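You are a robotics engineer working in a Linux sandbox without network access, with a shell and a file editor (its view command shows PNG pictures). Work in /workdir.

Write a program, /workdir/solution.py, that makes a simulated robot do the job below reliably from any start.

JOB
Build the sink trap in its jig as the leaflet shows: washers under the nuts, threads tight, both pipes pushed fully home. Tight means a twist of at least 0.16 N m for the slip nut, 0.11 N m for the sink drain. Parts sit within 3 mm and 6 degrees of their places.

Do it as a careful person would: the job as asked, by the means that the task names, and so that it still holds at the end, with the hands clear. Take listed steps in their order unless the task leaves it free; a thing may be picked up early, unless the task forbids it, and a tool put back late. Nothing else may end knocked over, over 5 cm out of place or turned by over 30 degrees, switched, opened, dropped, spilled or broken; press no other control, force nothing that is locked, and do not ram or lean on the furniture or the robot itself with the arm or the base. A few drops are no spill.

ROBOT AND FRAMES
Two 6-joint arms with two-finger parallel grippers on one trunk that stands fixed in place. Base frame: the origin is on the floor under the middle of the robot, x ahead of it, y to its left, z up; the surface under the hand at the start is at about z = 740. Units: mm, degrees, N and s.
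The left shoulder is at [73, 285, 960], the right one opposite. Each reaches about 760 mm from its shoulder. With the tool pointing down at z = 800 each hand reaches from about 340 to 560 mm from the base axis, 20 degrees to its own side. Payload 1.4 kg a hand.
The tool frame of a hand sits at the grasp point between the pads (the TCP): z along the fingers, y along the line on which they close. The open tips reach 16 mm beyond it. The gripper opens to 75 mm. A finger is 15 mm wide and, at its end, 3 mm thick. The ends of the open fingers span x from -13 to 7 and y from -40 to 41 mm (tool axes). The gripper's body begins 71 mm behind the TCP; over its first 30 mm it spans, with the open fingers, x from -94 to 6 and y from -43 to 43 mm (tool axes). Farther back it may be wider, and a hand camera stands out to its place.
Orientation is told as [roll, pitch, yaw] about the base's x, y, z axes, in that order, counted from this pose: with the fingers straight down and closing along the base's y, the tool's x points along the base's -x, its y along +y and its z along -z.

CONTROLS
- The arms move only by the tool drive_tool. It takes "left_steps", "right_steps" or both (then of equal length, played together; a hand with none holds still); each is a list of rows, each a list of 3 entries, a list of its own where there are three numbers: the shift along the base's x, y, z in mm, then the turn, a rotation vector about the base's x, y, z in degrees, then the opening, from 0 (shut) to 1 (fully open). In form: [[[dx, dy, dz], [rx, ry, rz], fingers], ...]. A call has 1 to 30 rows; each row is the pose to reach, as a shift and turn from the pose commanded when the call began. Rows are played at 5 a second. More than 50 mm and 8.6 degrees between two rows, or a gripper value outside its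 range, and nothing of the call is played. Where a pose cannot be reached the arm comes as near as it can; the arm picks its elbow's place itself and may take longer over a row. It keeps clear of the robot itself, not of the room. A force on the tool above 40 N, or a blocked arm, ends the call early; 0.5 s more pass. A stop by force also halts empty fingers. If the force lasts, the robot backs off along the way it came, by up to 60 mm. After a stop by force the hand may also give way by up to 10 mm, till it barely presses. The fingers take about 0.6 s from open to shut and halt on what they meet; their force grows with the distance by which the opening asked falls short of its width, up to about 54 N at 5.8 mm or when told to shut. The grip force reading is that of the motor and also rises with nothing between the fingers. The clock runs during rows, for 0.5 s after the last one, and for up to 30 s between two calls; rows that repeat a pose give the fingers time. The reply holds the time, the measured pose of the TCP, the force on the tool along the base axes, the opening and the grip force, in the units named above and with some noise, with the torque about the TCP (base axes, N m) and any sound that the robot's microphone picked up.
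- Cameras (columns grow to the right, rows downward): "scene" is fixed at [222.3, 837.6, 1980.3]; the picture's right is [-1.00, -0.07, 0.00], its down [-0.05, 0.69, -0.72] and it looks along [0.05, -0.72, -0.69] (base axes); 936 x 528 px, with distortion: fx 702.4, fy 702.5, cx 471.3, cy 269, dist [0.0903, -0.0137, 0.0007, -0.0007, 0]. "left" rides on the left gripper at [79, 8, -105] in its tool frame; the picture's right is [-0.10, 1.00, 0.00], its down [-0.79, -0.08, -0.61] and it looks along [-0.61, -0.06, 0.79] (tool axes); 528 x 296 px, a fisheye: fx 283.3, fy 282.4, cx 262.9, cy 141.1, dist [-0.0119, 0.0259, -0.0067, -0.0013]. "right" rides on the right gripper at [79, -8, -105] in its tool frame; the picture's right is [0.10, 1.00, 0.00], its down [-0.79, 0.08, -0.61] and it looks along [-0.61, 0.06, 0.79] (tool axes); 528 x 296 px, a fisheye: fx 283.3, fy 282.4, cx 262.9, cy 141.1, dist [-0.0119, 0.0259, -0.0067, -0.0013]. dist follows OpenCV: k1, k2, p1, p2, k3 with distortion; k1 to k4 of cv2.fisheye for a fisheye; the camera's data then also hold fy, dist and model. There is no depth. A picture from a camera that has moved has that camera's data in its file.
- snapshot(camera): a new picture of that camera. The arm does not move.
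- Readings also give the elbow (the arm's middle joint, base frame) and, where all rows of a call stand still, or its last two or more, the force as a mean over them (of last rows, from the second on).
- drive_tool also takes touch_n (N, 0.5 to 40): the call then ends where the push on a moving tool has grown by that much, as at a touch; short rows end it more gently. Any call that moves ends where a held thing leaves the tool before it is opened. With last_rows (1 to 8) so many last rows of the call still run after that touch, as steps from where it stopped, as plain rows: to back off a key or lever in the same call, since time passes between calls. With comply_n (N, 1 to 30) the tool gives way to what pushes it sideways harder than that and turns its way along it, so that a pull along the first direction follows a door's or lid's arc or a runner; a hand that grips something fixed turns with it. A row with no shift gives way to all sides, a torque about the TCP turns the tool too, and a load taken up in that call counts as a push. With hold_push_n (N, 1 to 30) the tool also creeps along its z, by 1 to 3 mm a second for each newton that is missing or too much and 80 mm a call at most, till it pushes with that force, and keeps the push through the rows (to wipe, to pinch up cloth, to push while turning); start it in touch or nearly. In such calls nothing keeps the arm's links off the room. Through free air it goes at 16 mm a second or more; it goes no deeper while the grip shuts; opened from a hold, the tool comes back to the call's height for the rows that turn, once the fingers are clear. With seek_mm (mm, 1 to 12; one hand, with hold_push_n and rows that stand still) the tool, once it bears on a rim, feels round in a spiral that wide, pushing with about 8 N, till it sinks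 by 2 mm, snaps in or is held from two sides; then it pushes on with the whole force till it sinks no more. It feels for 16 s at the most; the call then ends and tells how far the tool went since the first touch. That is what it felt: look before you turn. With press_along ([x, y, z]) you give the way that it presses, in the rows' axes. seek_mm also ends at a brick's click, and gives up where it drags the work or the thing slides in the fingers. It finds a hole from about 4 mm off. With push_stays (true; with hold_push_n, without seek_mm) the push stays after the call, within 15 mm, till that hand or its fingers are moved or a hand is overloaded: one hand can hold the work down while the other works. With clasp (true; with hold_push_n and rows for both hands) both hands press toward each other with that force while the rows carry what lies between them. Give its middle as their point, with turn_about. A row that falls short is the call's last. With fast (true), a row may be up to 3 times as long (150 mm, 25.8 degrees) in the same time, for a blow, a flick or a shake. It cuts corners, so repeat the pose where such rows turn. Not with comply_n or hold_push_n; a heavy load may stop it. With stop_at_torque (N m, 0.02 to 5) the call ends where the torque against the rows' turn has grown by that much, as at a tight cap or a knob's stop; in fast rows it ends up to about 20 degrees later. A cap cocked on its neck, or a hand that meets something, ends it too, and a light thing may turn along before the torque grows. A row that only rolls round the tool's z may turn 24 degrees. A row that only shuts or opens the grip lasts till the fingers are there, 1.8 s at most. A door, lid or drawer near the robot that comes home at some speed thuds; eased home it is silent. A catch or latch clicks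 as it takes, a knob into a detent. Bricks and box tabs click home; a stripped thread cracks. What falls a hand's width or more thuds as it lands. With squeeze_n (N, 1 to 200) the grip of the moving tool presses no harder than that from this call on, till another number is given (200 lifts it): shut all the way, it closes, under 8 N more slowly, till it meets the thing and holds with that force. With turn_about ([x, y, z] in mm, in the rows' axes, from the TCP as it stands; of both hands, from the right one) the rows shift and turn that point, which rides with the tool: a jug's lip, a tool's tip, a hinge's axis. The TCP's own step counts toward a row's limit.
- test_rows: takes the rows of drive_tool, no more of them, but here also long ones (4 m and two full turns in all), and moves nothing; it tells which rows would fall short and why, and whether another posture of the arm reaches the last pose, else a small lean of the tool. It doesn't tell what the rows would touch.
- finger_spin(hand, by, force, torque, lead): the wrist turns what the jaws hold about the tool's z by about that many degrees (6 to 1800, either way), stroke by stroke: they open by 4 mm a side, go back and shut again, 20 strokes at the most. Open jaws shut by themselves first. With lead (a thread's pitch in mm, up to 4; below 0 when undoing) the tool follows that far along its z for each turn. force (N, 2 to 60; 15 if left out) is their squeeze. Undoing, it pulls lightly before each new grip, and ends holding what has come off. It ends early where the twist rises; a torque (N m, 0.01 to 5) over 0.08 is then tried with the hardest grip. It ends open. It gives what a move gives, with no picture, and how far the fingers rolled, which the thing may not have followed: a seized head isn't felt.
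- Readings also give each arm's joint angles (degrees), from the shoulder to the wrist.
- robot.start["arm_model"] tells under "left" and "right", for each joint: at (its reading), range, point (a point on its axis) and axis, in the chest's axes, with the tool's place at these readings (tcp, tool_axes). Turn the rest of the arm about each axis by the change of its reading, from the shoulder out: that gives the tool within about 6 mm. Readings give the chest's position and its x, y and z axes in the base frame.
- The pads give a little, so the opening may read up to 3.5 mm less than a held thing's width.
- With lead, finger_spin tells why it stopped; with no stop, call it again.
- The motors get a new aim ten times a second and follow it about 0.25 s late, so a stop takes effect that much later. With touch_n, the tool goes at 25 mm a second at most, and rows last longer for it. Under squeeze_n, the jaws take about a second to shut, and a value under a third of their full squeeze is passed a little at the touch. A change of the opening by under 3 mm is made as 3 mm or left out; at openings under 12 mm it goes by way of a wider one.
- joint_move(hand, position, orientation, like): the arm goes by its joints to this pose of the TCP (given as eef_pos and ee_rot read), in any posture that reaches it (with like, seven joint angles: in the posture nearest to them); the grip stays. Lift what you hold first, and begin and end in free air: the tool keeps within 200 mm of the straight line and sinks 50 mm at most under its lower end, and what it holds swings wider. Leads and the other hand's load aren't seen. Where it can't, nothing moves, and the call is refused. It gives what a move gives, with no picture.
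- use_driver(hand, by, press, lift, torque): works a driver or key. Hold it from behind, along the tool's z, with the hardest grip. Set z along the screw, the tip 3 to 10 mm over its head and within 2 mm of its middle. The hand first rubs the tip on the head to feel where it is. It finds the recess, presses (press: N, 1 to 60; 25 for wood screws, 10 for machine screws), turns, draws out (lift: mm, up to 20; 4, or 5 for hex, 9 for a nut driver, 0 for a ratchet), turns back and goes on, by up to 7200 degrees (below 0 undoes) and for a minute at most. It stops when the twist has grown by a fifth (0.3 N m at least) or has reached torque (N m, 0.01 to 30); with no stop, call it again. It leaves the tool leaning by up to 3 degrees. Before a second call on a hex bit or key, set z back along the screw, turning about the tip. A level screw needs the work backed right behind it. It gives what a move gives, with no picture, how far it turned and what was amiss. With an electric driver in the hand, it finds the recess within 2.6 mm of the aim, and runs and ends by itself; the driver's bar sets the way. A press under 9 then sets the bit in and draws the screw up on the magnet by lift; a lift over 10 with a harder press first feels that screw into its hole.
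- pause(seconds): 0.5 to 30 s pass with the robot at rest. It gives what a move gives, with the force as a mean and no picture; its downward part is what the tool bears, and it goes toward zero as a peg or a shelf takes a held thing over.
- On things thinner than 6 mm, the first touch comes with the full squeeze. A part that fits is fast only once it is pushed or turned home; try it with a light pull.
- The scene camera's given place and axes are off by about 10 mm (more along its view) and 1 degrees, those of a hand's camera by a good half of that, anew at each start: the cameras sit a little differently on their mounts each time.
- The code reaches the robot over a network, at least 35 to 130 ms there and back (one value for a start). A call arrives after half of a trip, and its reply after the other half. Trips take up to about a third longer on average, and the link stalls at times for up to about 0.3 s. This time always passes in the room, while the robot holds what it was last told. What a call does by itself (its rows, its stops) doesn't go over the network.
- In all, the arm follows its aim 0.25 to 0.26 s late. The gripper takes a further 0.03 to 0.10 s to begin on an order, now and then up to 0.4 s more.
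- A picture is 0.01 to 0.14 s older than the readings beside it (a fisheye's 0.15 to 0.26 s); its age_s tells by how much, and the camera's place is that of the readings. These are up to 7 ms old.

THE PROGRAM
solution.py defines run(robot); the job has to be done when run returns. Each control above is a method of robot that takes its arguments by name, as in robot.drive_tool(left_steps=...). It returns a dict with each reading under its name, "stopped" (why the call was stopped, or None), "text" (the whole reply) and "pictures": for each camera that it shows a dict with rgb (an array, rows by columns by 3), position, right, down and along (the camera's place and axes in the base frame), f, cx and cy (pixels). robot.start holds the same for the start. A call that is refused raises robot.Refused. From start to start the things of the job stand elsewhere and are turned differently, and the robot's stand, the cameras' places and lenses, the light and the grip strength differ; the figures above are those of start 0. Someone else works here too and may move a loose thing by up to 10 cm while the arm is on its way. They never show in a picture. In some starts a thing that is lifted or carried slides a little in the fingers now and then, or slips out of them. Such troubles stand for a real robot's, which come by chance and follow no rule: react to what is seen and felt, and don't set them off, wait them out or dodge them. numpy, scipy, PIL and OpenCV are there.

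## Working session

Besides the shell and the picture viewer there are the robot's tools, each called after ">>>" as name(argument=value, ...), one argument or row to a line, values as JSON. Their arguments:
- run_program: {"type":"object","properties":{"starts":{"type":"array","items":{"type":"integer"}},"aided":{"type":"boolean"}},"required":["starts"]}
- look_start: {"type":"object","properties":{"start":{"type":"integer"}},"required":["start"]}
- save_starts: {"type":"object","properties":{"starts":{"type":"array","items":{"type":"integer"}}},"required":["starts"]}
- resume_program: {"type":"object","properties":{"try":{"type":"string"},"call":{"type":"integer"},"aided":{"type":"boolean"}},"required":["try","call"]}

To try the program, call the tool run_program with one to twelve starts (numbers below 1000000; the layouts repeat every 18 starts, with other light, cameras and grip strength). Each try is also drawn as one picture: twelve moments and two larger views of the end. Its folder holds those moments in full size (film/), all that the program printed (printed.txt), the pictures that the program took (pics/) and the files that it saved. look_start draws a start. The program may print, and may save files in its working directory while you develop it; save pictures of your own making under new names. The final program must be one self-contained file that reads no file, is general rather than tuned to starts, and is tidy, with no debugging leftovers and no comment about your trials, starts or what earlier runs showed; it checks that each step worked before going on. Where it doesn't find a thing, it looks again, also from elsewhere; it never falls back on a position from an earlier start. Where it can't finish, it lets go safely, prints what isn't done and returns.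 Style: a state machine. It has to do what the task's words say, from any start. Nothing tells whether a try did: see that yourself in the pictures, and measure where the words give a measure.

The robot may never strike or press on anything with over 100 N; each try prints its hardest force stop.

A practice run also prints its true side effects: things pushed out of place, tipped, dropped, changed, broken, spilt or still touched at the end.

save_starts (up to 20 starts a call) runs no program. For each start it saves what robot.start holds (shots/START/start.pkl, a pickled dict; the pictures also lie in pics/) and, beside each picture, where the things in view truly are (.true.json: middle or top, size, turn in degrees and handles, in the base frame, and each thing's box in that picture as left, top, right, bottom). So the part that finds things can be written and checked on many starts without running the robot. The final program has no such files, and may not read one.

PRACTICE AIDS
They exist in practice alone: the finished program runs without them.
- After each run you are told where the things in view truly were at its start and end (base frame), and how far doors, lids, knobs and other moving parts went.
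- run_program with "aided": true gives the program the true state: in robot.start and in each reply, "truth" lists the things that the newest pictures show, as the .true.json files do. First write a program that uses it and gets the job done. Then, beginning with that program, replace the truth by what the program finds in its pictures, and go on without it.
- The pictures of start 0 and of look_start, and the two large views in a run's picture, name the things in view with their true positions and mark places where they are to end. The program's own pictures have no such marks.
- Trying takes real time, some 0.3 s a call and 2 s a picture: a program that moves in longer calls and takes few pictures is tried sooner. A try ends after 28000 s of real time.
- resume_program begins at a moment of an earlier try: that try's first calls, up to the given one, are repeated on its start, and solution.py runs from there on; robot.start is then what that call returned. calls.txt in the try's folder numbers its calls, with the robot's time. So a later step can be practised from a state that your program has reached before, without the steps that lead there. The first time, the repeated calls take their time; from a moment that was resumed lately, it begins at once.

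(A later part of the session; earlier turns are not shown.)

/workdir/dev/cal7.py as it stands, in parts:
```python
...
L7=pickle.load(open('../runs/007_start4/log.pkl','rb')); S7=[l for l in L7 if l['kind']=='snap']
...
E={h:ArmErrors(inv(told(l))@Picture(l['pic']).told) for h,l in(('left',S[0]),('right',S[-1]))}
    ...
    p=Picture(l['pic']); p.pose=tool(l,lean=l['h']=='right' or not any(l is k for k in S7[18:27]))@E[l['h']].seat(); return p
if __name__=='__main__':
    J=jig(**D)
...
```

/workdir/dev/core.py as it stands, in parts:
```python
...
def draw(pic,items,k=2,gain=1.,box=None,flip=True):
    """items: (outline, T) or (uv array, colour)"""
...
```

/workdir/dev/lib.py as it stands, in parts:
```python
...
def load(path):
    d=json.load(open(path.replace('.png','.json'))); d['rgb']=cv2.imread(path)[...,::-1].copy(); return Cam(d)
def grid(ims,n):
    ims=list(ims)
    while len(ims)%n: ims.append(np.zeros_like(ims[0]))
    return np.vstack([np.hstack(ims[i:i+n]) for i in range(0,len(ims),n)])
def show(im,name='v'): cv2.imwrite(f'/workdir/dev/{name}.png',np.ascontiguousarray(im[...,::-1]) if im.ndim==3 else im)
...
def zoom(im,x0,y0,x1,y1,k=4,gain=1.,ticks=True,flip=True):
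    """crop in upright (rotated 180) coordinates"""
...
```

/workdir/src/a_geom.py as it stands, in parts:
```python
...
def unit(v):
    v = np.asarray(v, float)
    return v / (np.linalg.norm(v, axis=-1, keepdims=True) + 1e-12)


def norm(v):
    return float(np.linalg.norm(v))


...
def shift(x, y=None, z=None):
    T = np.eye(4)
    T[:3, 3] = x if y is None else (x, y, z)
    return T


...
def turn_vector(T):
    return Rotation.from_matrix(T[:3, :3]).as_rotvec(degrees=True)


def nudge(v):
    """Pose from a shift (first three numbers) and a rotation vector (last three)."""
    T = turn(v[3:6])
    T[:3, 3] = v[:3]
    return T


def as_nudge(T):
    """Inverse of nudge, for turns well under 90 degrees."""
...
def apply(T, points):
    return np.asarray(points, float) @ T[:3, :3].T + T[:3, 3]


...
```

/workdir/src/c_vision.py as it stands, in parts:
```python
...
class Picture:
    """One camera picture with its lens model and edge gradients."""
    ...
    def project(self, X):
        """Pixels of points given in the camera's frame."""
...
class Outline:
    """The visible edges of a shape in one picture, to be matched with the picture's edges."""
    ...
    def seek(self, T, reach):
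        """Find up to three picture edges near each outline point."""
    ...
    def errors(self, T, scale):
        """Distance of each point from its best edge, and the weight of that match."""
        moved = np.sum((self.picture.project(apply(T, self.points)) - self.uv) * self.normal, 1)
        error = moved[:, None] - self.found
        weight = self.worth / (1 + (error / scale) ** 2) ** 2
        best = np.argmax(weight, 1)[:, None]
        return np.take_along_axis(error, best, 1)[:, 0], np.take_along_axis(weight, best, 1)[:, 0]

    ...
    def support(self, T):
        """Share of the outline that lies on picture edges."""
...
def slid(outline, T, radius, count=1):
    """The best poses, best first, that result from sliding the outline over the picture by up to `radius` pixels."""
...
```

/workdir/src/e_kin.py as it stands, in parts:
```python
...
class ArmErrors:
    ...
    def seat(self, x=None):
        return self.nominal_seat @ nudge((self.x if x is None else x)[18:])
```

>>> run_program(
  starts=[4,5],
)

```text
start 4: the program ran to its end; ended at 12 s after 14 calls; force stops 0; side effects: none; picture: runs/008_start4/film.png
truly, at the start (base frame, mm): trap bend middle [439.0, 243.0, 760.0], turned -82.0 degrees; slip washer middle [448.0, -98.0, 767.0], turned -98.0 degrees; slip washer middle [438.0, -167.0, 767.0], turned -98.0 degrees; wall flange middle [410.0, 603.0, 748.0], turned 153.0 degrees; tailpiece gasket middle [428.0, -236.0, 767.0], turned -98.0 degrees; drain strainer middle [606.0, -209.0, 757.0], turned 178.0 degrees; slip nut middle [515.0, 454.0, 750.0], turned -87.0 degrees; slip nut middle [533.0, 554.0, 750.0], turned 168.0 degrees; chrome tailpiece middle [640.0, 131.0, 756.0], turned 165.0 degrees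; wall arm middle [462.0, -400.0, 756.0], turned 20.0 degrees; sink drain middle [606.0, 433.0, 759.0], turned -42.0 degrees; peg board middle [472.0, -177.0, 757.0], turned -98.0 degrees
truly, at the end (base frame, mm): trap bend middle [439.0, 243.0, 760.0], turned -82.0 degrees; slip washer middle [448.0, -98.0, 767.0], turned -98.0 degrees; slip washer middle [438.0, -167.0, 767.0], turned -98.0 degrees; wall flange middle [410.0, 603.0, 748.0], turned 153.0 degrees; tailpiece gasket middle [428.0, -236.0, 767.0], turned -98.0 degrees; drain strainer middle [606.0, -209.0, 757.0], turned 178.0 degrees; slip nut middle [515.0, 454.0, 750.0], turned -87.0 degrees; slip nut middle [533.0, 554.0, 750.0], turned 168.0 degrees; chrome tailpiece middle [640.0, 131.0, 756.0], turned 165.0 degrees; wall arm middle [462.0, -400.0, 756.0], turned 20.0 degrees; sink drain middle [606.0, 433.0, 759.0], turned -42.0 degrees; peg board middle [472.0, -177.0, 757.0], turned -98.0 degrees
(array([ 26.58877073,  12.27429312, 127.09241293, -23.77682628,
        40.79765517, -19.92758994]), np.float64(38.79765517106591)) (array([ 20.21895761,  30.84243852, 127.64917776, -57.87100964,
        31.97189297,  79.84339874]), np.float64(29.97189296998372))
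every row is in reach
100 [378. -98. 964.] [0.7, -0.7, 1.6] None
60 [381. -61. 956.] [-2.4, -1.0, 2.0] None
40 [386. -41. 954.] [-3.4, -1.7, 1.7] None
20 [391. -22. 954.] [-2.4, -1.9, 2.2] None
10 [393. -12. 952.] [-3.6, -1.5, 1.7] None
0 [396.  -2. 951.] [-2.4, -1.9, 1.5] None
-10 [398.   8. 950.] [-3.1, -1.5, 1.2] None
time: 11.4
left_eef_pos: [400.8, -0.2, 954.6]
left_ee_rot: [-0.2, -73.5, -78.1]
left_contact_force: [-0.4, 0.7, 1.1]
left_torque: [0.0, 0.06, 0.04]
left_gripper_width: 59.0
left_grip_force: 0.1
left_joint angles: [26.7, 11.7, 0.0, 126.6, -22.8, 41.3, -19.6]
left_elbow: [126.0, 267.0, 1219.0]
right_eef_pos: [397.7, 7.5, 949.5]
right_ee_rot: [84.2, -0.9, -10.6]
right_contact_force: [-3.1, -1.5, 1.2]
right_torque: [0.0, 0.01, 0.02]
right_gripper_width: 75.0
right_grip_force: 0.0
right_joint angles: [21.4, 31.1, 0.0, 127.1, -57.4, 32.5, 79.9]
right_elbow: [206.0, -243.0, 1186.0]
right joints allow a turn about the tool's z of: [30.0, -200.0]
chest position: [0.1, 0.0, 960.0]
chest axes: [[1.0, 0.0, 0.0], [0.0, 1.0, 0.0], [0.0, 0.0, 1.0]]
head pan, tilt: [1.3, 56.8]
10.799351930618286 29.84969210624695

start 5: the program ran to its end; ended at 12 s after 14 calls; force stops 0; side effects: none; picture: runs/008_start5/film.png
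truly, at the start (base frame, mm): trap bend middle [640.0, 215.0, 760.0], turned -91.0 degrees; slip washer middle [440.0, -155.0, 767.0], turned -93.0 degrees; slip washer middle [436.0, -225.0, 767.0], turned -93.0 degrees; wall flange middle [714.0, 398.0, 748.0], turned 102.0 degrees; tailpiece gasket middle [432.0, -295.0, 767.0], turned -93.0 degrees; drain strainer middle [512.0, 24.0, 769.0], turned -24.0 degrees; slip nut middle [503.0, 489.0, 750.0], turned -14.0 degrees; slip nut middle [513.0, 372.0, 750.0], turned 176.0 degrees; chrome tailpiece middle [539.0, -493.0, 756.0], turned 175.0 degrees; wall arm middle [584.0, -411.0, 756.0], turned 0.0 degrees; sink drain middle [391.0, 289.0, 759.0], turned 141.0 degrees; peg board middle [471.0, -232.0, 757.0], turned -93.0 degrees
truly, at the end (base frame, mm): trap bend middle [640.0, 215.0, 760.0], turned -91.0 degrees; slip washer middle [440.0, -155.0, 767.0], turned -93.0 degrees; slip washer middle [436.0, -225.0, 767.0], turned -93.0 degrees; wall flange middle [714.0, 398.0, 748.0], turned 102.0 degrees; tailpiece gasket middle [432.0, -295.0, 767.0], turned -93.0 degrees; drain strainer middle [512.0, 24.0, 769.0], turned -24.0 degrees; slip nut middle [503.0, 489.0, 750.0], turned -14.0 degrees; slip nut middle [513.0, 372.0, 750.0], turned 176.0 degrees; chrome tailpiece middle [539.0, -493.0, 756.0], turned 175.0 degrees; wall arm middle [584.0, -411.0, 756.0], turned 0.0 degrees; sink drain middle [391.0, 289.0, 759.0], turned 141.0 degrees; peg board middle [471.0, -232.0, 757.0], turned -93.0 degrees; trap leaflet middle [750.0, -96.0, 873.0], turned -87.0 degrees
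(array([ 26.58877073,  12.27429312, 127.09241293, -23.77682628,
        40.79765517, -19.92758994]), np.float64(38.79765517106591)) (array([ 20.21895761,  30.84243852, 127.64917776, -57.87100964,
        31.97189297,  79.84339874]), np.float64(29.97189296998372))
every row is in reach
100 [378. -99. 963.] [0.8, -0.3, 1.9] None
60 [383. -61. 957.] [-3.6, -0.4, 0.8] None
40 [386. -41. 955.] [-2.0, -1.2, 1.8] None
20 [391. -23. 954.] [-3.2, -2.2, 2.7] None
10 [393. -14. 952.] [-2.6, -1.2, 1.6] None
0 [395.  -3. 952.] [-2.6, -0.9, 2.5] None
-10 [397.   7. 950.] [-2.5, -1.2, 2.5] None
time: 11.9
left_eef_pos: [402.4, -0.7, 956.4]
left_ee_rot: [4.5, -73.6, -82.7]
left_contact_force: [-0.9, 0.6, 1.1]
left_torque: [0.02, -0.02, 0.05]
left_gripper_width: 59.0
left_grip_force: 0.0
left_joint angles: [26.8, 11.5, 0.0, 126.5, -22.8, 41.6, -20.7]
left_elbow: [124.9, 267.0, 1219.1]
right_eef_pos: [397.0, 6.6, 950.4]
right_ee_rot: [83.8, -0.9, -10.7]
right_contact_force: [-2.5, -1.2, 2.5]
right_torque: [-0.02, 0.03, 0.05]
right_gripper_width: 75.0
right_grip_force: 0.0
right_joint angles: [21.3, 30.5, 0.0, 127.2, -56.2, 32.6, 79.4]
right_elbow: [203.0, -244.1, 1187.9]
right joints allow a turn about the tool's z of: [30.0, -200.0]
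chest position: [0.1, -0.0, 960.2]
chest axes: [[1.0, 0.0, 0.0], [0.0, 1.0, 0.0], [0.0, 0.0, 1.0]]
head pan, tilt: [11.2, 47.6]
10.939958333969116 30.579741954803467
```

>>> save_starts(
  starts=[18,19,20,21,22,23,1000,1001,1002,1003,1004,1005,500006,500007,500008,500009,500010,500011],
)

```text
shots/18: start.pkl, pics/000_scene.true.json, pics/000_right.true.json, pics/000_left.true.json
shots/19: start.pkl, pics/000_scene.true.json, pics/000_right.true.json, pics/000_left.true.json
shots/20: start.pkl, pics/000_scene.true.json, pics/000_right.true.json, pics/000_left.true.json
shots/21: start.pkl, pics/000_scene.true.json, pics/000_right.true.json, pics/000_left.true.json
shots/22: start.pkl, pics/000_scene.true.json, pics/000_right.true.json, pics/000_left.true.json
shots/23: start.pkl, pics/000_scene.true.json, pics/000_right.true.json, pics/000_left.true.json
shots/1000: start.pkl, pics/000_scene.true.json, pics/000_right.true.json, pics/000_left.true.json
shots/1001: start.pkl, pics/000_scene.true.json, pics/000_right.true.json, pics/000_left.true.json
shots/1002: start.pkl, pics/000_scene.true.json, pics/000_right.true.json, pics/000_left.true.json
shots/1003: start.pkl, pics/000_scene.true.json, pics/000_right.true.json, pics/000_left.true.json
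shots/1004: start.pkl, pics/000_scene.true.json, pics/000_right.true.json, pics/000_left.true.json
shots/1005: start.pkl, pics/000_scene.true.json, pics/000_right.true.json, pics/000_left.true.json
shots/500006: start.pkl, pics/000_scene.true.json, pics/000_right.true.json, pics/000_left.true.json
shots/500007: start.pkl, pics/000_scene.true.json, pics/000_right.true.json, pics/000_left.true.json
shots/500008: start.pkl, pics/000_scene.true.json, pics/000_right.true.json, pics/000_left.true.json
shots/500009: start.pkl, pics/000_scene.true.json, pics/000_right.true.json, pics/000_left.true.json
shots/500010: start.pkl, pics/000_scene.true.json, pics/000_right.true.json, pics/000_left.true.json
shots/500011: start.pkl, pics/000_scene.true.json, pics/000_right.true.json, pics/000_left.true.json
```

```bash
cd /workdir; python3 - <<'E'
import cv2,glob,numpy as np,json
ims=[cv2.resize(cv2.imread(f'shots/{s}/pics/000_scene.png'),(312,176),interpolation=cv2.INTER_AREA) for s in (18,19,20,21,22,23,1000,1001,1002,1003,1004,1005,500006,500007,500008,500009,500010,500011)]
a=np.vstack([np.hstack(ims[i:i+5]) for i in range(0,15,5)])
fs=sorted(glob.glob('runs/008_start4/pics/01*.png')); print(fs)
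b=np.hstack([cv2.resize(cv2.imread(f) if 'scene' in f else cv2.imread(f)[::-1,::-1],(520,292)) for f in fs])
cv2.imwrite('dev/v.png',np.vstack([a,b]))
for s in (0,18,1,19,10,1000,2,500006):
    th={}
    for c in ['scene','left','right']:
        for t in json.load(open(f'shots/{s}/pics/000_{c}.true.json'))['things']: th[t['name']]=t['centre']
    print(s,s%18,th.get('trap bend'),th.get('chrome tailpiece'),th.get('sink drain'))
E
```

```text
['runs/008_start4/pics/014_right.png', 'runs/008_start4/pics/015_left.png', 'runs/008_start4/pics/016_scene.png']
0 0 [417.0, -285.0, 760.0] [344.0, -588.0, 756.0] [493.0, -31.0, 759.0]
18 0 [417.0, -285.0, 760.0] [344.0, -588.0, 756.0] [493.0, -31.0, 759.0]
1 1 [517.0, 174.0, 760.0] [661.0, -154.0, 756.0] [331.0, 347.0, 759.0]
19 1 [517.0, 174.0, 760.0] [661.0, -154.0, 756.0] [331.0, 347.0, 759.0]
10 10 [386.0, -90.0, 760.0] [655.0, -520.0, 756.0] [673.0, -35.0, 759.0]
1000 10 [386.0, -90.0, 760.0] [656.0, -520.0, 756.0] [673.0, -34.0, 759.0]
2 2 [585.0, 273.0, 760.0] [421.0, -256.0, 770.0] [724.0, 393.0, 759.0]
500006 2 [585.0, 273.0, 760.0] [421.0, -256.0, 770.0] [724.0, 393.0, 759.0]
```

View /workdir/dev/v.png

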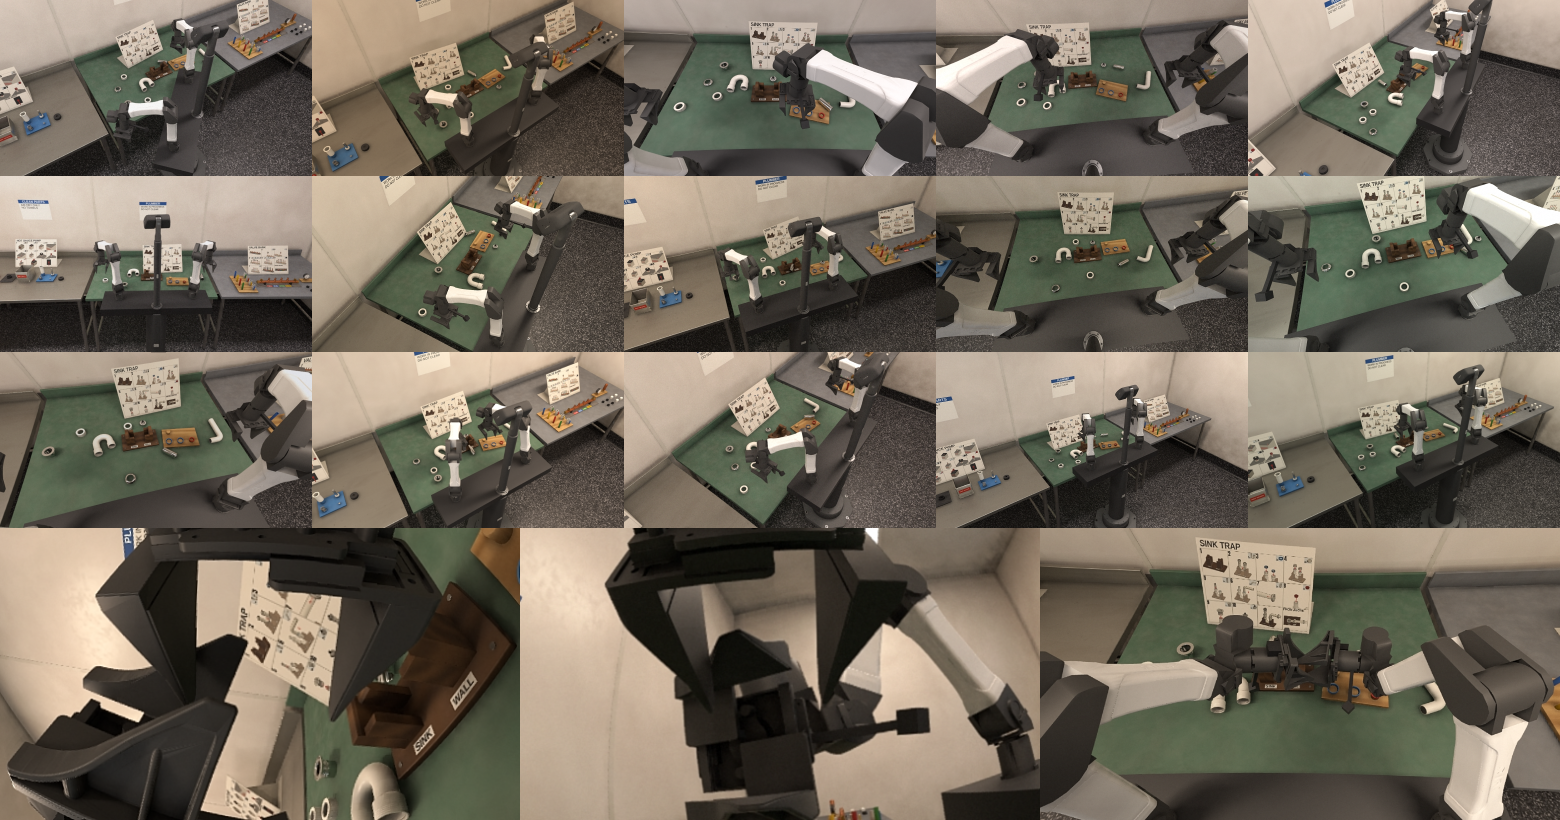

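```bash
cd /workdir/dev; cat > fing0.py <<'E'
from cal7 import *
F=[l for l in S7 if l['tag']=='fingers']
print([(l['h'],l['r'].get('left_gripper_width'),l['r'].get('right_gripper_width')) for l in L7 if l['kind']=='pause'][20:30])
ims=[zoom(F[i]['pic']['rgb'],60,0,460,220,2,2.2) for i in (0,2,5,7)]
show(grid(ims,2))
E
python3 fing0.py
```

```text
[('left', 75.0, 75.0), ('left', 75.0, 75.0), ('left', 75.0, 75.0), ('left', 56.0, 75.0), ('left', 38.0, 75.0), ('left', 19.0, 75.0), ('left', 0.0, 75.0), ('left', 0.0, 75.0), ('left', 0.0, 75.0), ('left', 0.0, 75.0)]
```

View /workdir/dev/v.png

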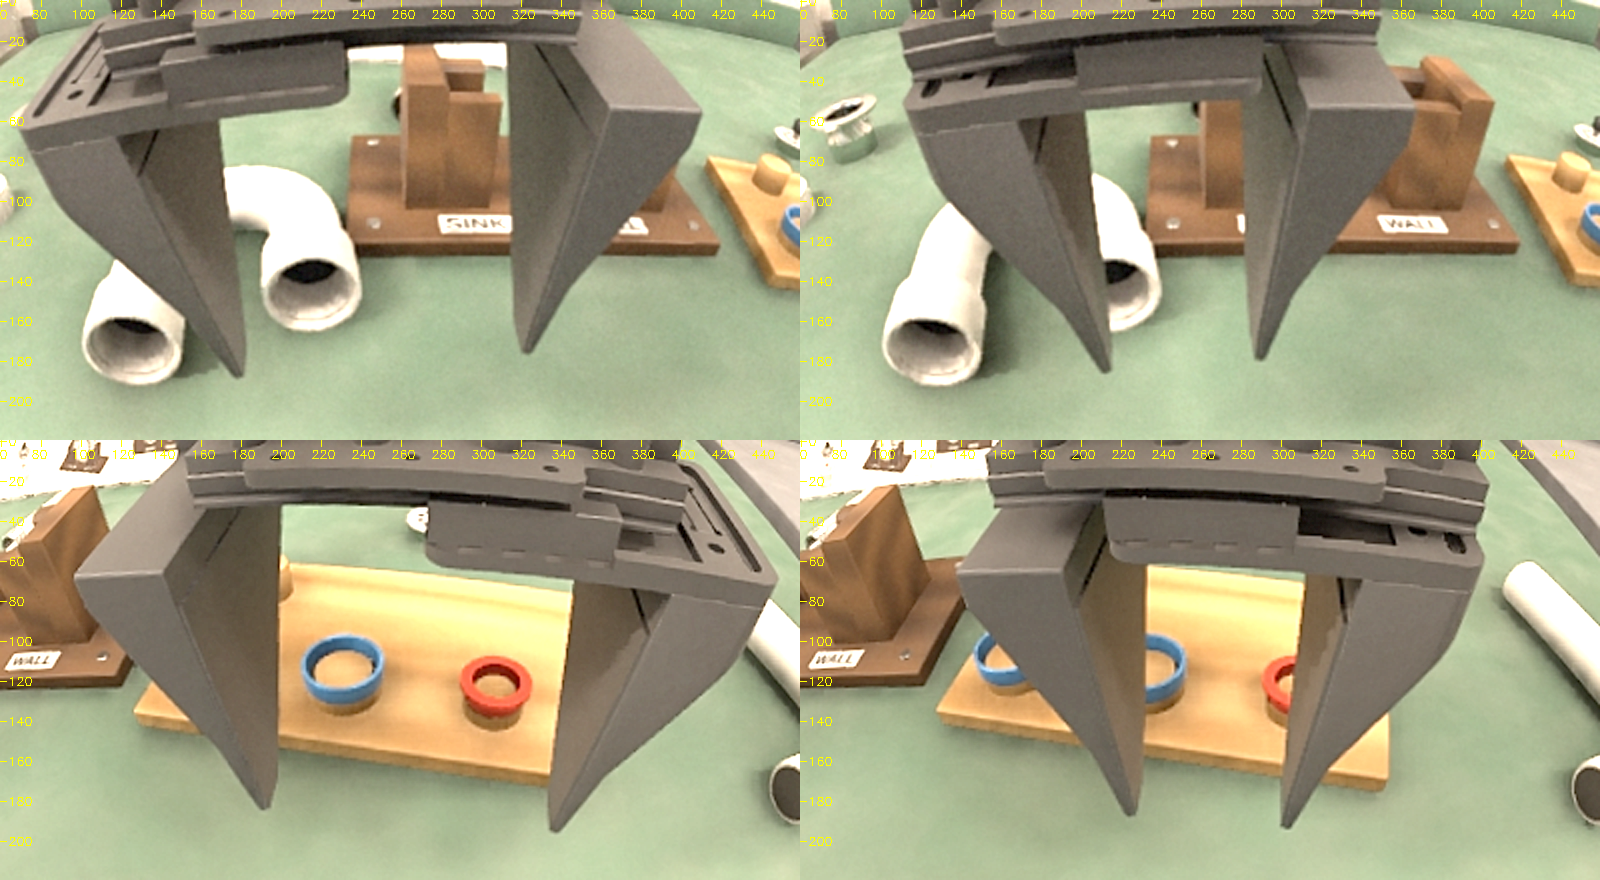

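```bash
cd /workdir/dev; python3 cal7.py | tail -28; python3 -c "
from cal7 import *
for h in E: print(h,E[h].x.reshape(-1,6)); print(E[h].nominal_seat)"
```

```text
L y+ tipin (array([ 4.28,  0.62, 18.17]), np.float64(0.4))
L y+ tipout (array([ 5.99,  2.45, 16.74]), np.float64(0.1))
L y+ kink (array([ 15.14,   6.15, -27.95]), np.float64(7.2))
L y+ shoulder (array([  2.15,  25.9 , -47.79]), np.float64(2.3))
L y+ baseout (array([  8.01,  23.02, -63.69]), np.float64(1.1))
L y+ basein (array([  5.54,   5.25, -62.41]), np.float64(0.2))
L y+ slider (array([  4.  , -35.26, -62.39]), np.float64(2.7))
L y+ slidertop (array([  2.35, -35.68, -73.1 ]), np.float64(0.1))
L y+ outtop (array([  4.36,  24.74, -68.54]), np.float64(2.0))
L y- tipin (array([ 7.18, -0.36, 14.62]), np.float64(0.1))
L y- tipout (array([ 7.87, -2.16, 14.32]), np.float64(0.1))
L y- kink (array([ 4.9 , -8.75, -9.8 ]), np.float64(0.3))
L y- shoulder (array([  5.08, -26.97, -54.  ]), np.float64(0.9))
L y- baseout (array([  7.3 , -24.89, -61.74]), np.float64(0.7))
L y- basein (array([  6.8 ,  -5.34, -61.88]), np.float64(1.5))
L y- padback (array([ 0.19,  1.01, 12.07]), np.float64(0.1))
R y- tipin (array([ 5.84, -1.59, 16.51]), np.float64(0.8))
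R y- tipout (array([ 7.11, -3.41, 14.97]), np.float64(0.4))
R y- kink (array([ 2.54, -9.28, -6.98]), np.float64(0.1))
R y- shoulder (array([  2.62, -26.25, -46.62]), np.float64(2.5))
R y- baseout (array([  7.88, -23.24, -64.61]), np.float64(0.4))
R y- basein (array([  8.51,  -5.25, -64.38]), np.float64(0.4))
R y+ tipin (array([ 5.92,  0.08, 17.2 ]), np.float64(0.1))
R y+ tipout (array([ 6.69,  1.87, 16.75]), np.float64(0.2))
R y+ shoulder (array([  9.23,  23.95, -56.63]), np.float64(1.2))
R y+ baseout (array([  9.16,  23.22, -63.17]), np.float64(0.3))
R y+ basein (array([  8.65,   4.24, -62.31]), np.float64(0.7))
R y+ padback (array([-1.98, -0.73, 14.92]), np.float64(1.5))
left [[ 1.49 -0.41  0.16 -4.2   0.41  2.5 ]
 [ 0.    0.1  -0.1   0.68  0.51 -0.  ]
 [ 0.04 -0.03 -0.05 -0.03 -0.02 -0.06]
 [-9.2  -1.11 -9.92 -0.14  0.3   0.56]]
[[  -0.1    -0.79   -0.61   78.87]
 [   1.     -0.08   -0.06    8.74]
 [   0.     -0.61    0.79 -104.27]
 [   0.      0.      0.      1.  ]]
right [[-2.3   0.07  0.33 -0.16 -1.22  1.02]
 [-0.    0.08 -0.1   0.56  0.14  0.  ]
 [ 0.1   0.05 -0.01 -0.03  0.04  0.03]
 [ 1.05  3.56 -7.36  0.23 -0.33 -0.24]]
[[   0.1    -0.79   -0.61   79.18]
 [   1.      0.08    0.06   -8.25]
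 [  -0.     -0.61    0.79 -105.59]
 [   0.      0.      0.      1.  ]]
```

```bash
cd /workdir/dev; cat > fing1.py <<'E'
from cal7 import *
from scipy.sparse import lil_matrix
def tl(d,h):
    T=np.eye(4); T[:3,:3]=Rotation.from_euler('xyz',d[h+'_ee_rot'],degrees=True).as_matrix()@TOOL_DOWN[:3,:3]; T[:3,3]=d[h+'_eef_pos']; return T
V=[]
for s in sorted(os.listdir('../shots'),key=int):
    d=pickle.load(open(f'../shots/{s}/start.pkl','rb'))
    for h in('left','right'):
        p=Picture(d['pictures'][h]); M=inv(tl(d,h))@p.told
        V.append(dict(p=p,h=h,w=d[h+'_gripper_width'],key=(s,h),M=M))
for h in('left','right'):
    a=np.array([np.r_[v['M'][:3,3],turn_vector(v['M'])] for v in V if v['h']==h]); print(h,a.mean(0),a.std(0))
M0={h:nudge(np.mean([np.r_[v['M'][:3,3],turn_vector(v['M'])] for v in V if v['h']==h],0)) for h in('left','right')}
F=[l for l in S7 if l['tag']=='fingers']
for l,w in zip(F,[75,56.25,37.5,18.75,0]*2): 
    if w>0: V.append(dict(p=Picture(l['pic']),h=l['h'],w=w,key=('4',l['h'])))
# (x,u,z); finger A carries the slider
A=np.array([(-38,0,-48),(-13,0,-9),(-1.5,0,13),(6,0.3,16),(6.5,2.5,16),(6,8.9,-9),(4,26,-48),(8,23.2,-64)],float)
B=np.array([(-45,0,-58),(-13,0,-9),(-1.5,0,13),(6,0.3,16),(6.5,2.5,16),(6,8.9,-9),(5,26.5,-54),(8,24,-62)],float)
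S_=np.array([(4,-8,-62.4),(4,-33,-62.4),(3,-35.5,-65),(3,-35.5,-72)],float)
X0=np.vstack([A,B,S_]); side=np.r_[[-1]*len(A),[1]*len(B),[-1]*len(S_)]
segs=[(i,i+1) for i in range(7)]+[(i,i+1) for i in range(8,15)]+[(16,17),(18,19)]
def verts(X,h,w):
    P=X.copy(); P[:,1]=side*(P[:,1]+w/2)*(1 if h=='right' else -1); return P
ts=[np.linspace(0,1,max(2,int(norm(X0[a]-X0[b])/2.2))+2)[1:-1] for a,b in segs]
Wm=np.zeros((sum(map(len,ts)),len(X0))); Dm=Wm.copy(); k=0
for (a,b),t in zip(segs,ts):
    Wm[k:k+len(t),a]=1-t; Wm[k:k+len(t),b]=t; Dm[k:k+len(t),a]=-1; Dm[k:k+len(t),b]=1; k+=len(t)
keys=sorted({v['key'] for v in V}); seat={k:np.zeros(6) for k in keys}; X=X0.copy()
def outl(v,X):
    o=Outline.__new__(Outline); o.picture=v['p']; P=verts(X,v['h'],v['w']); o.points=Wm@P; o.along=unit(Dm@P); o.count=len(o.points); o.masked=True; return o
SP=np.array([4,4,7,.5,.5,.5])
if __name__=='__main__':
  for v in V:
    if seat[v['key']].any(): continue
    o=outl(v,X); best=None; M=M0[v['h']]
    for U in slid(o,inv(M),30,3):
        x0=as_nudge(inv(M)@inv(U))
        x,_=fit(lambda x:[inv(M@nudge(x))],[o],SP,(12,8,5,3),x=x0); s=o.support(inv(M@nudge(x)))
        if best is None or s>best[0]: best=(s,x)
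    seat[v['key']]=best[1]
  for it in range(10):
    n=X.size; N=n+6*len(keys); H=np.zeros((N,N)); g=np.zeros(N); sup=[]; es=[]
    sd=np.full(X.shape,3.); sd[[0,1,2,8,9,10],1]=.3; sd[[3,11],2]=.3; sd[[3,11],1]=.3; sd[[4,12],0]=.5
    H[:n,:n]+=np.diag(1/sd.ravel()**2); g[:n]+=(X-X0).ravel()/sd.ravel()**2
    for i,k in enumerate(keys): j=n+6*i; H[j:j+6,j:j+6]+=np.diag(1/SP**2); g[j:j+6]+=seat[k]/SP**2
    for v in V:
        o=outl(v,X); M=M0[v['h']]; x=seat[v['key']]; T=inv(M@nudge(x)); sup.append(o.support(T)); reach=4 if it<4 else 2.5; o.seek(T,reach); e,w=o.errors(T,reach*.4); es.append(e[w>.3]); p=v['p']
        dn=lambda T,P:np.sum((p.project(apply(T,P))-o.uv)*o.normal,1)
        Js=np.stack([dn(inv(M@nudge(x+1e-3*a)),o.points)*1e3 for a in np.eye(6)],1)
        G=np.stack([dn(T,o.points+1e-3*a)*1e3 for a in np.eye(3)],1)
        Jx=Wm[:,:,None]*G[:,None,:]; Jx[:,:,1]*=side*(1 if v['h']=='right' else -1); J=np.hstack([Jx.reshape(len(G),-1),Js])
        j=n+6*keys.index(v['key']); ix=np.r_[np.arange(n),j:j+6]; H[np.ix_(ix,ix)]+=J.T@(J*w[:,None]); g[ix]+=J.T@(e*w)
    d=-np.linalg.solve(H,g); X+=d[:n].reshape(-1,3)
    for i,k in enumerate(keys): seat[k]=seat[k]+d[n+6*i:n+6*i+6]
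    print(it,np.mean(sup).round(3),np.min(sup).round(2),np.concatenate(es).std().round(3))
  print(np.c_[X,np.sqrt(np.diag(np.linalg.inv(H))[:n]).reshape(-1,3)]); a=np.array(list(seat.values())); print(a.mean(0),a.std(0),abs(a).max(0)); print(seat[('4','left')],seat[('4','right')])
  pickle.dump((X,seat),open('fing.pkl','wb'))
  show(grid([draw(v['p'],[(outl(v,X),inv(M0[v['h']]@nudge(seat[v['key']])))],2,2.)[:440,120:920] for v in (V[0],V[3],V[-7],V[-2])],2))
E
python3 fing1.py
```

```text
left [  79.19    7.92 -103.98  -28.45  -31.37   91.77] [0.71 0.62 0.18 0.08 0.06 0.07]
right [  78.97   -7.76 -105.14  -30.58  -27.73   81.1 ] [0.81 0.47 0.83 0.07 0.05 0.06]
0 0.53 0.18 0.673
1 0.629 0.16 0.508
2 0.669 0.16 0.462
3 0.704 0.23 0.451
4 0.8 0.19 0.339
5 0.829 0.19 0.313
6 0.835 0.2 0.271
7 0.841 0.2 0.261
8 0.847 0.19 0.254
9 0.847 0.19 0.25
[[-45.06   0.93 -42.18   1.79   0.22   2.61]
 [-17.67   0.33   0.14   0.88   0.17   1.1 ]
 [ -3.69   0.07  14.3    0.72   0.19   0.91]
 [  6.52   0.56  15.93   0.45   0.18   0.29]
 [  6.49   3.17  14.75   0.4    0.23   0.82]
 [  6.96   7.66 -12.55   0.53   0.24   0.67]
 [  6.6   23.72 -50.15   0.53   0.32   0.53]
 [  4.79  25.2  -63.35   0.81   0.57   2.96]
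 [-54.25   0.87 -50.46   1.85   0.23   2.5 ]
 [-17.16   0.35   0.97   0.9    0.19   1.11]
 [ -3.73  -0.08  14.08   0.6    0.21   0.76]
 [  6.79   0.59  15.87   0.46   0.2    0.29]
 [  6.64   3.04  14.47   0.41   0.31   0.87]
 [  7.31   7.24 -12.93   0.55   0.31   0.7 ]
 [  7.63  24.48 -55.31   0.56   0.44   0.55]
 [  7.25  24.89 -61.9    0.79   0.69   2.99]
 [  7.09  -8.09 -64.65   0.8    3.     0.56]
 [  6.73 -33.08 -64.49   0.78   3.     0.55]
 [  2.88 -35.46 -64.99   1.23   0.2    2.99]
 [  2.04 -35.22 -71.9    1.54   0.21   2.99]]
[-0.13 -0.3  -0.5  -0.    0.08 -0.01] [3.52 2.64 4.88 0.36 0.32 0.37] [ 8.51  6.55 15.42  1.14  0.92  1.11]
[-4.29  2.77 -0.18  1.14 -0.01 -0.98] [ 1.42  4.71 -8.48  0.43 -0.5   0.27]
```

View /workdir/dev/v.png

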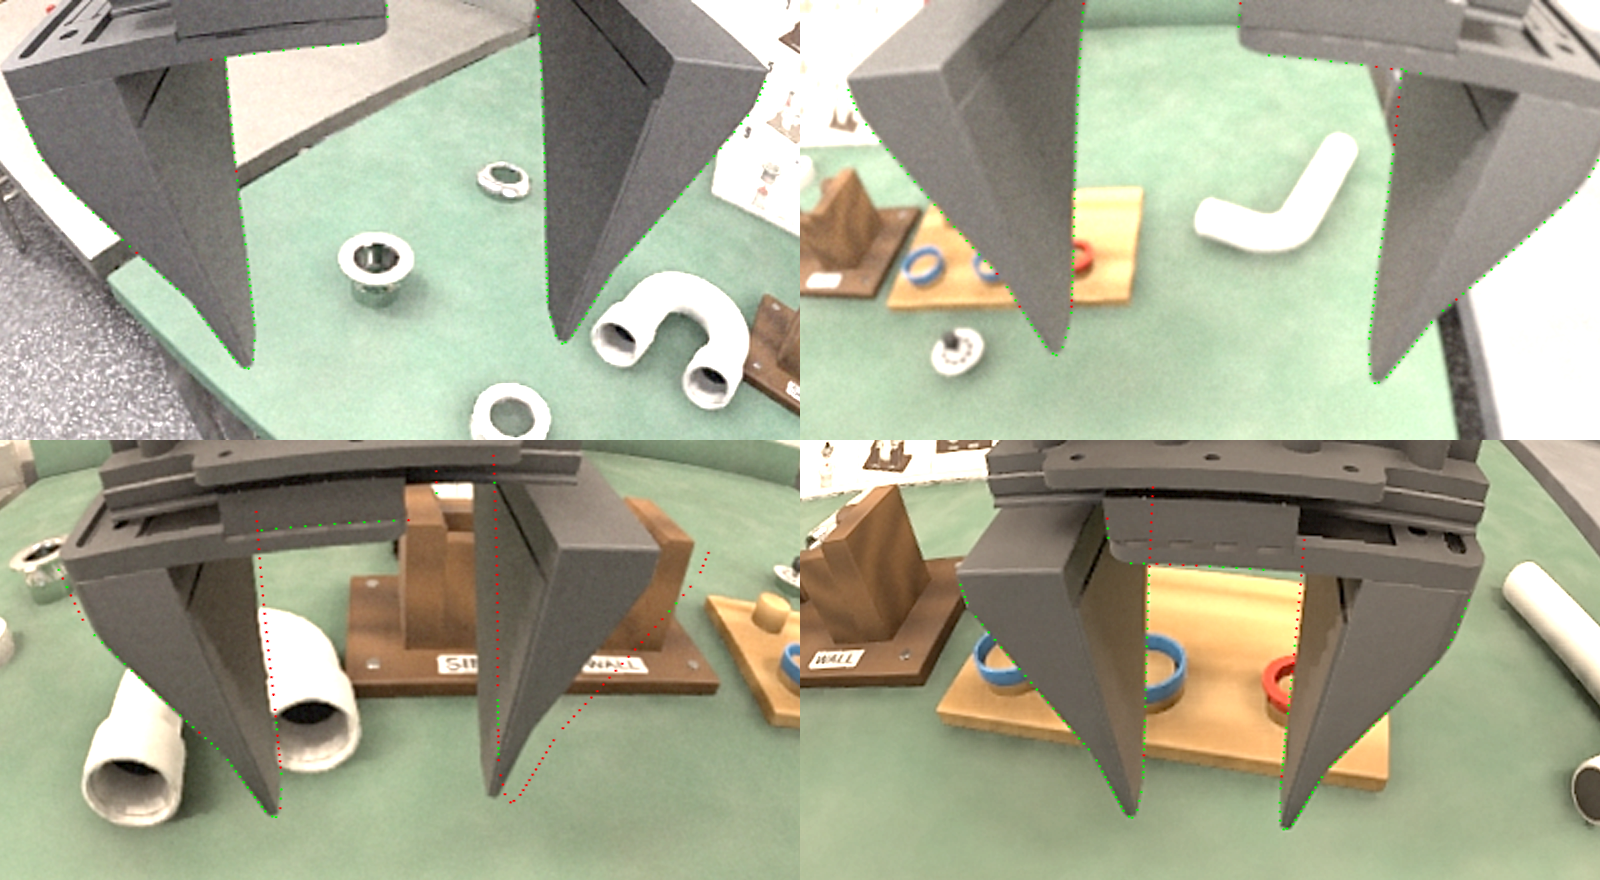

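```bash
cd /workdir/dev; python3 - <<'E'
s=open('fing1.py').read()
s=s.replace("for U in slid(o,inv(M),30,3):","for U in [u for dz in(-12,-6,0,6,12) for u in slid(o,inv(M@shift(0,0,dz)),30,1)]:")
s=s.replace("x0=as_nudge(inv(M)@inv(U))","c=apply(U,[0,0,-10]); x0=np.r_[apply(inv(M),[0,0,-10])-c,0,0,0]")
s=s.replace("(12,8,5,3)","(8,5,3)")
s=s.replace("X0=np.vstack([A,B,S_]);","X0=np.vstack([A,B,S_]); X0=pickle.load(open('fing.pkl','rb'))[0]; X0[[0,1,2,8,9,10],1]=[.5,.2,0]*2; X0[[3,11],2]=16; X0[[4,12],0]=6.7;")
open('fing1.py','w').write(s)
E
python3 fing1.py | tail -27
```

```text
5 0.962 0.88 0.233
6 0.958 0.87 0.233
7 0.957 0.87 0.235
8 0.957 0.87 0.235
9 0.956 0.87 0.236
[[-46.58   1.91 -35.57   1.82   0.19   2.41]
 [-17.91   0.47   1.64   0.85   0.16   1.02]
 [ -4.56   0.23  14.8    0.7    0.18   0.84]
 [  8.39   0.43  16.04   0.88   0.17   0.29]
 [  6.54   3.06  14.22   0.39   0.38   1.73]
 [  6.66   7.7  -12.46   0.48   0.21   0.62]
 [  6.37  23.74 -50.15   0.48   0.28   0.49]
 [  3.8   25.74 -63.07   0.85   0.6    2.91]
 [-55.17   1.82 -46.24   1.86   0.21   2.41]
 [-17.25   0.53   2.18   0.9    0.17   1.08]
 [ -4.18   0.01  14.17   0.57   0.19   0.69]
 [  7.87   0.57  15.99   0.61   0.19   0.28]
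 [  6.51   2.93  14.84   0.37   0.36   1.51]
 [  6.64   7.6  -12.53   0.44   0.24   0.58]
 [  7.12  24.7  -55.12   0.46   0.33   0.51]
 [  6.78  25.03 -61.87   0.65   0.53   2.99]
 [  7.28  -8.09 -64.87   0.7    3.     0.52]
 [  7.2  -33.08 -64.87   0.68   3.     0.51]
 [  3.35 -35.37 -65.13   1.46   0.17   2.89]
 [  1.46 -35.25 -71.73   1.57   0.18   2.89]]
[-0.18 -0.02 -1.77 -0.    0.09  0.  ] [3.67 2.63 6.64 0.3  0.32 0.35] [ 8.23  6.9  16.16  0.77  0.95  1.07]
[ -8.23   0.54 -10.7   -0.01   0.21   0.16] [ 1.39  4.85 -8.32  0.44 -0.48  0.29]
```

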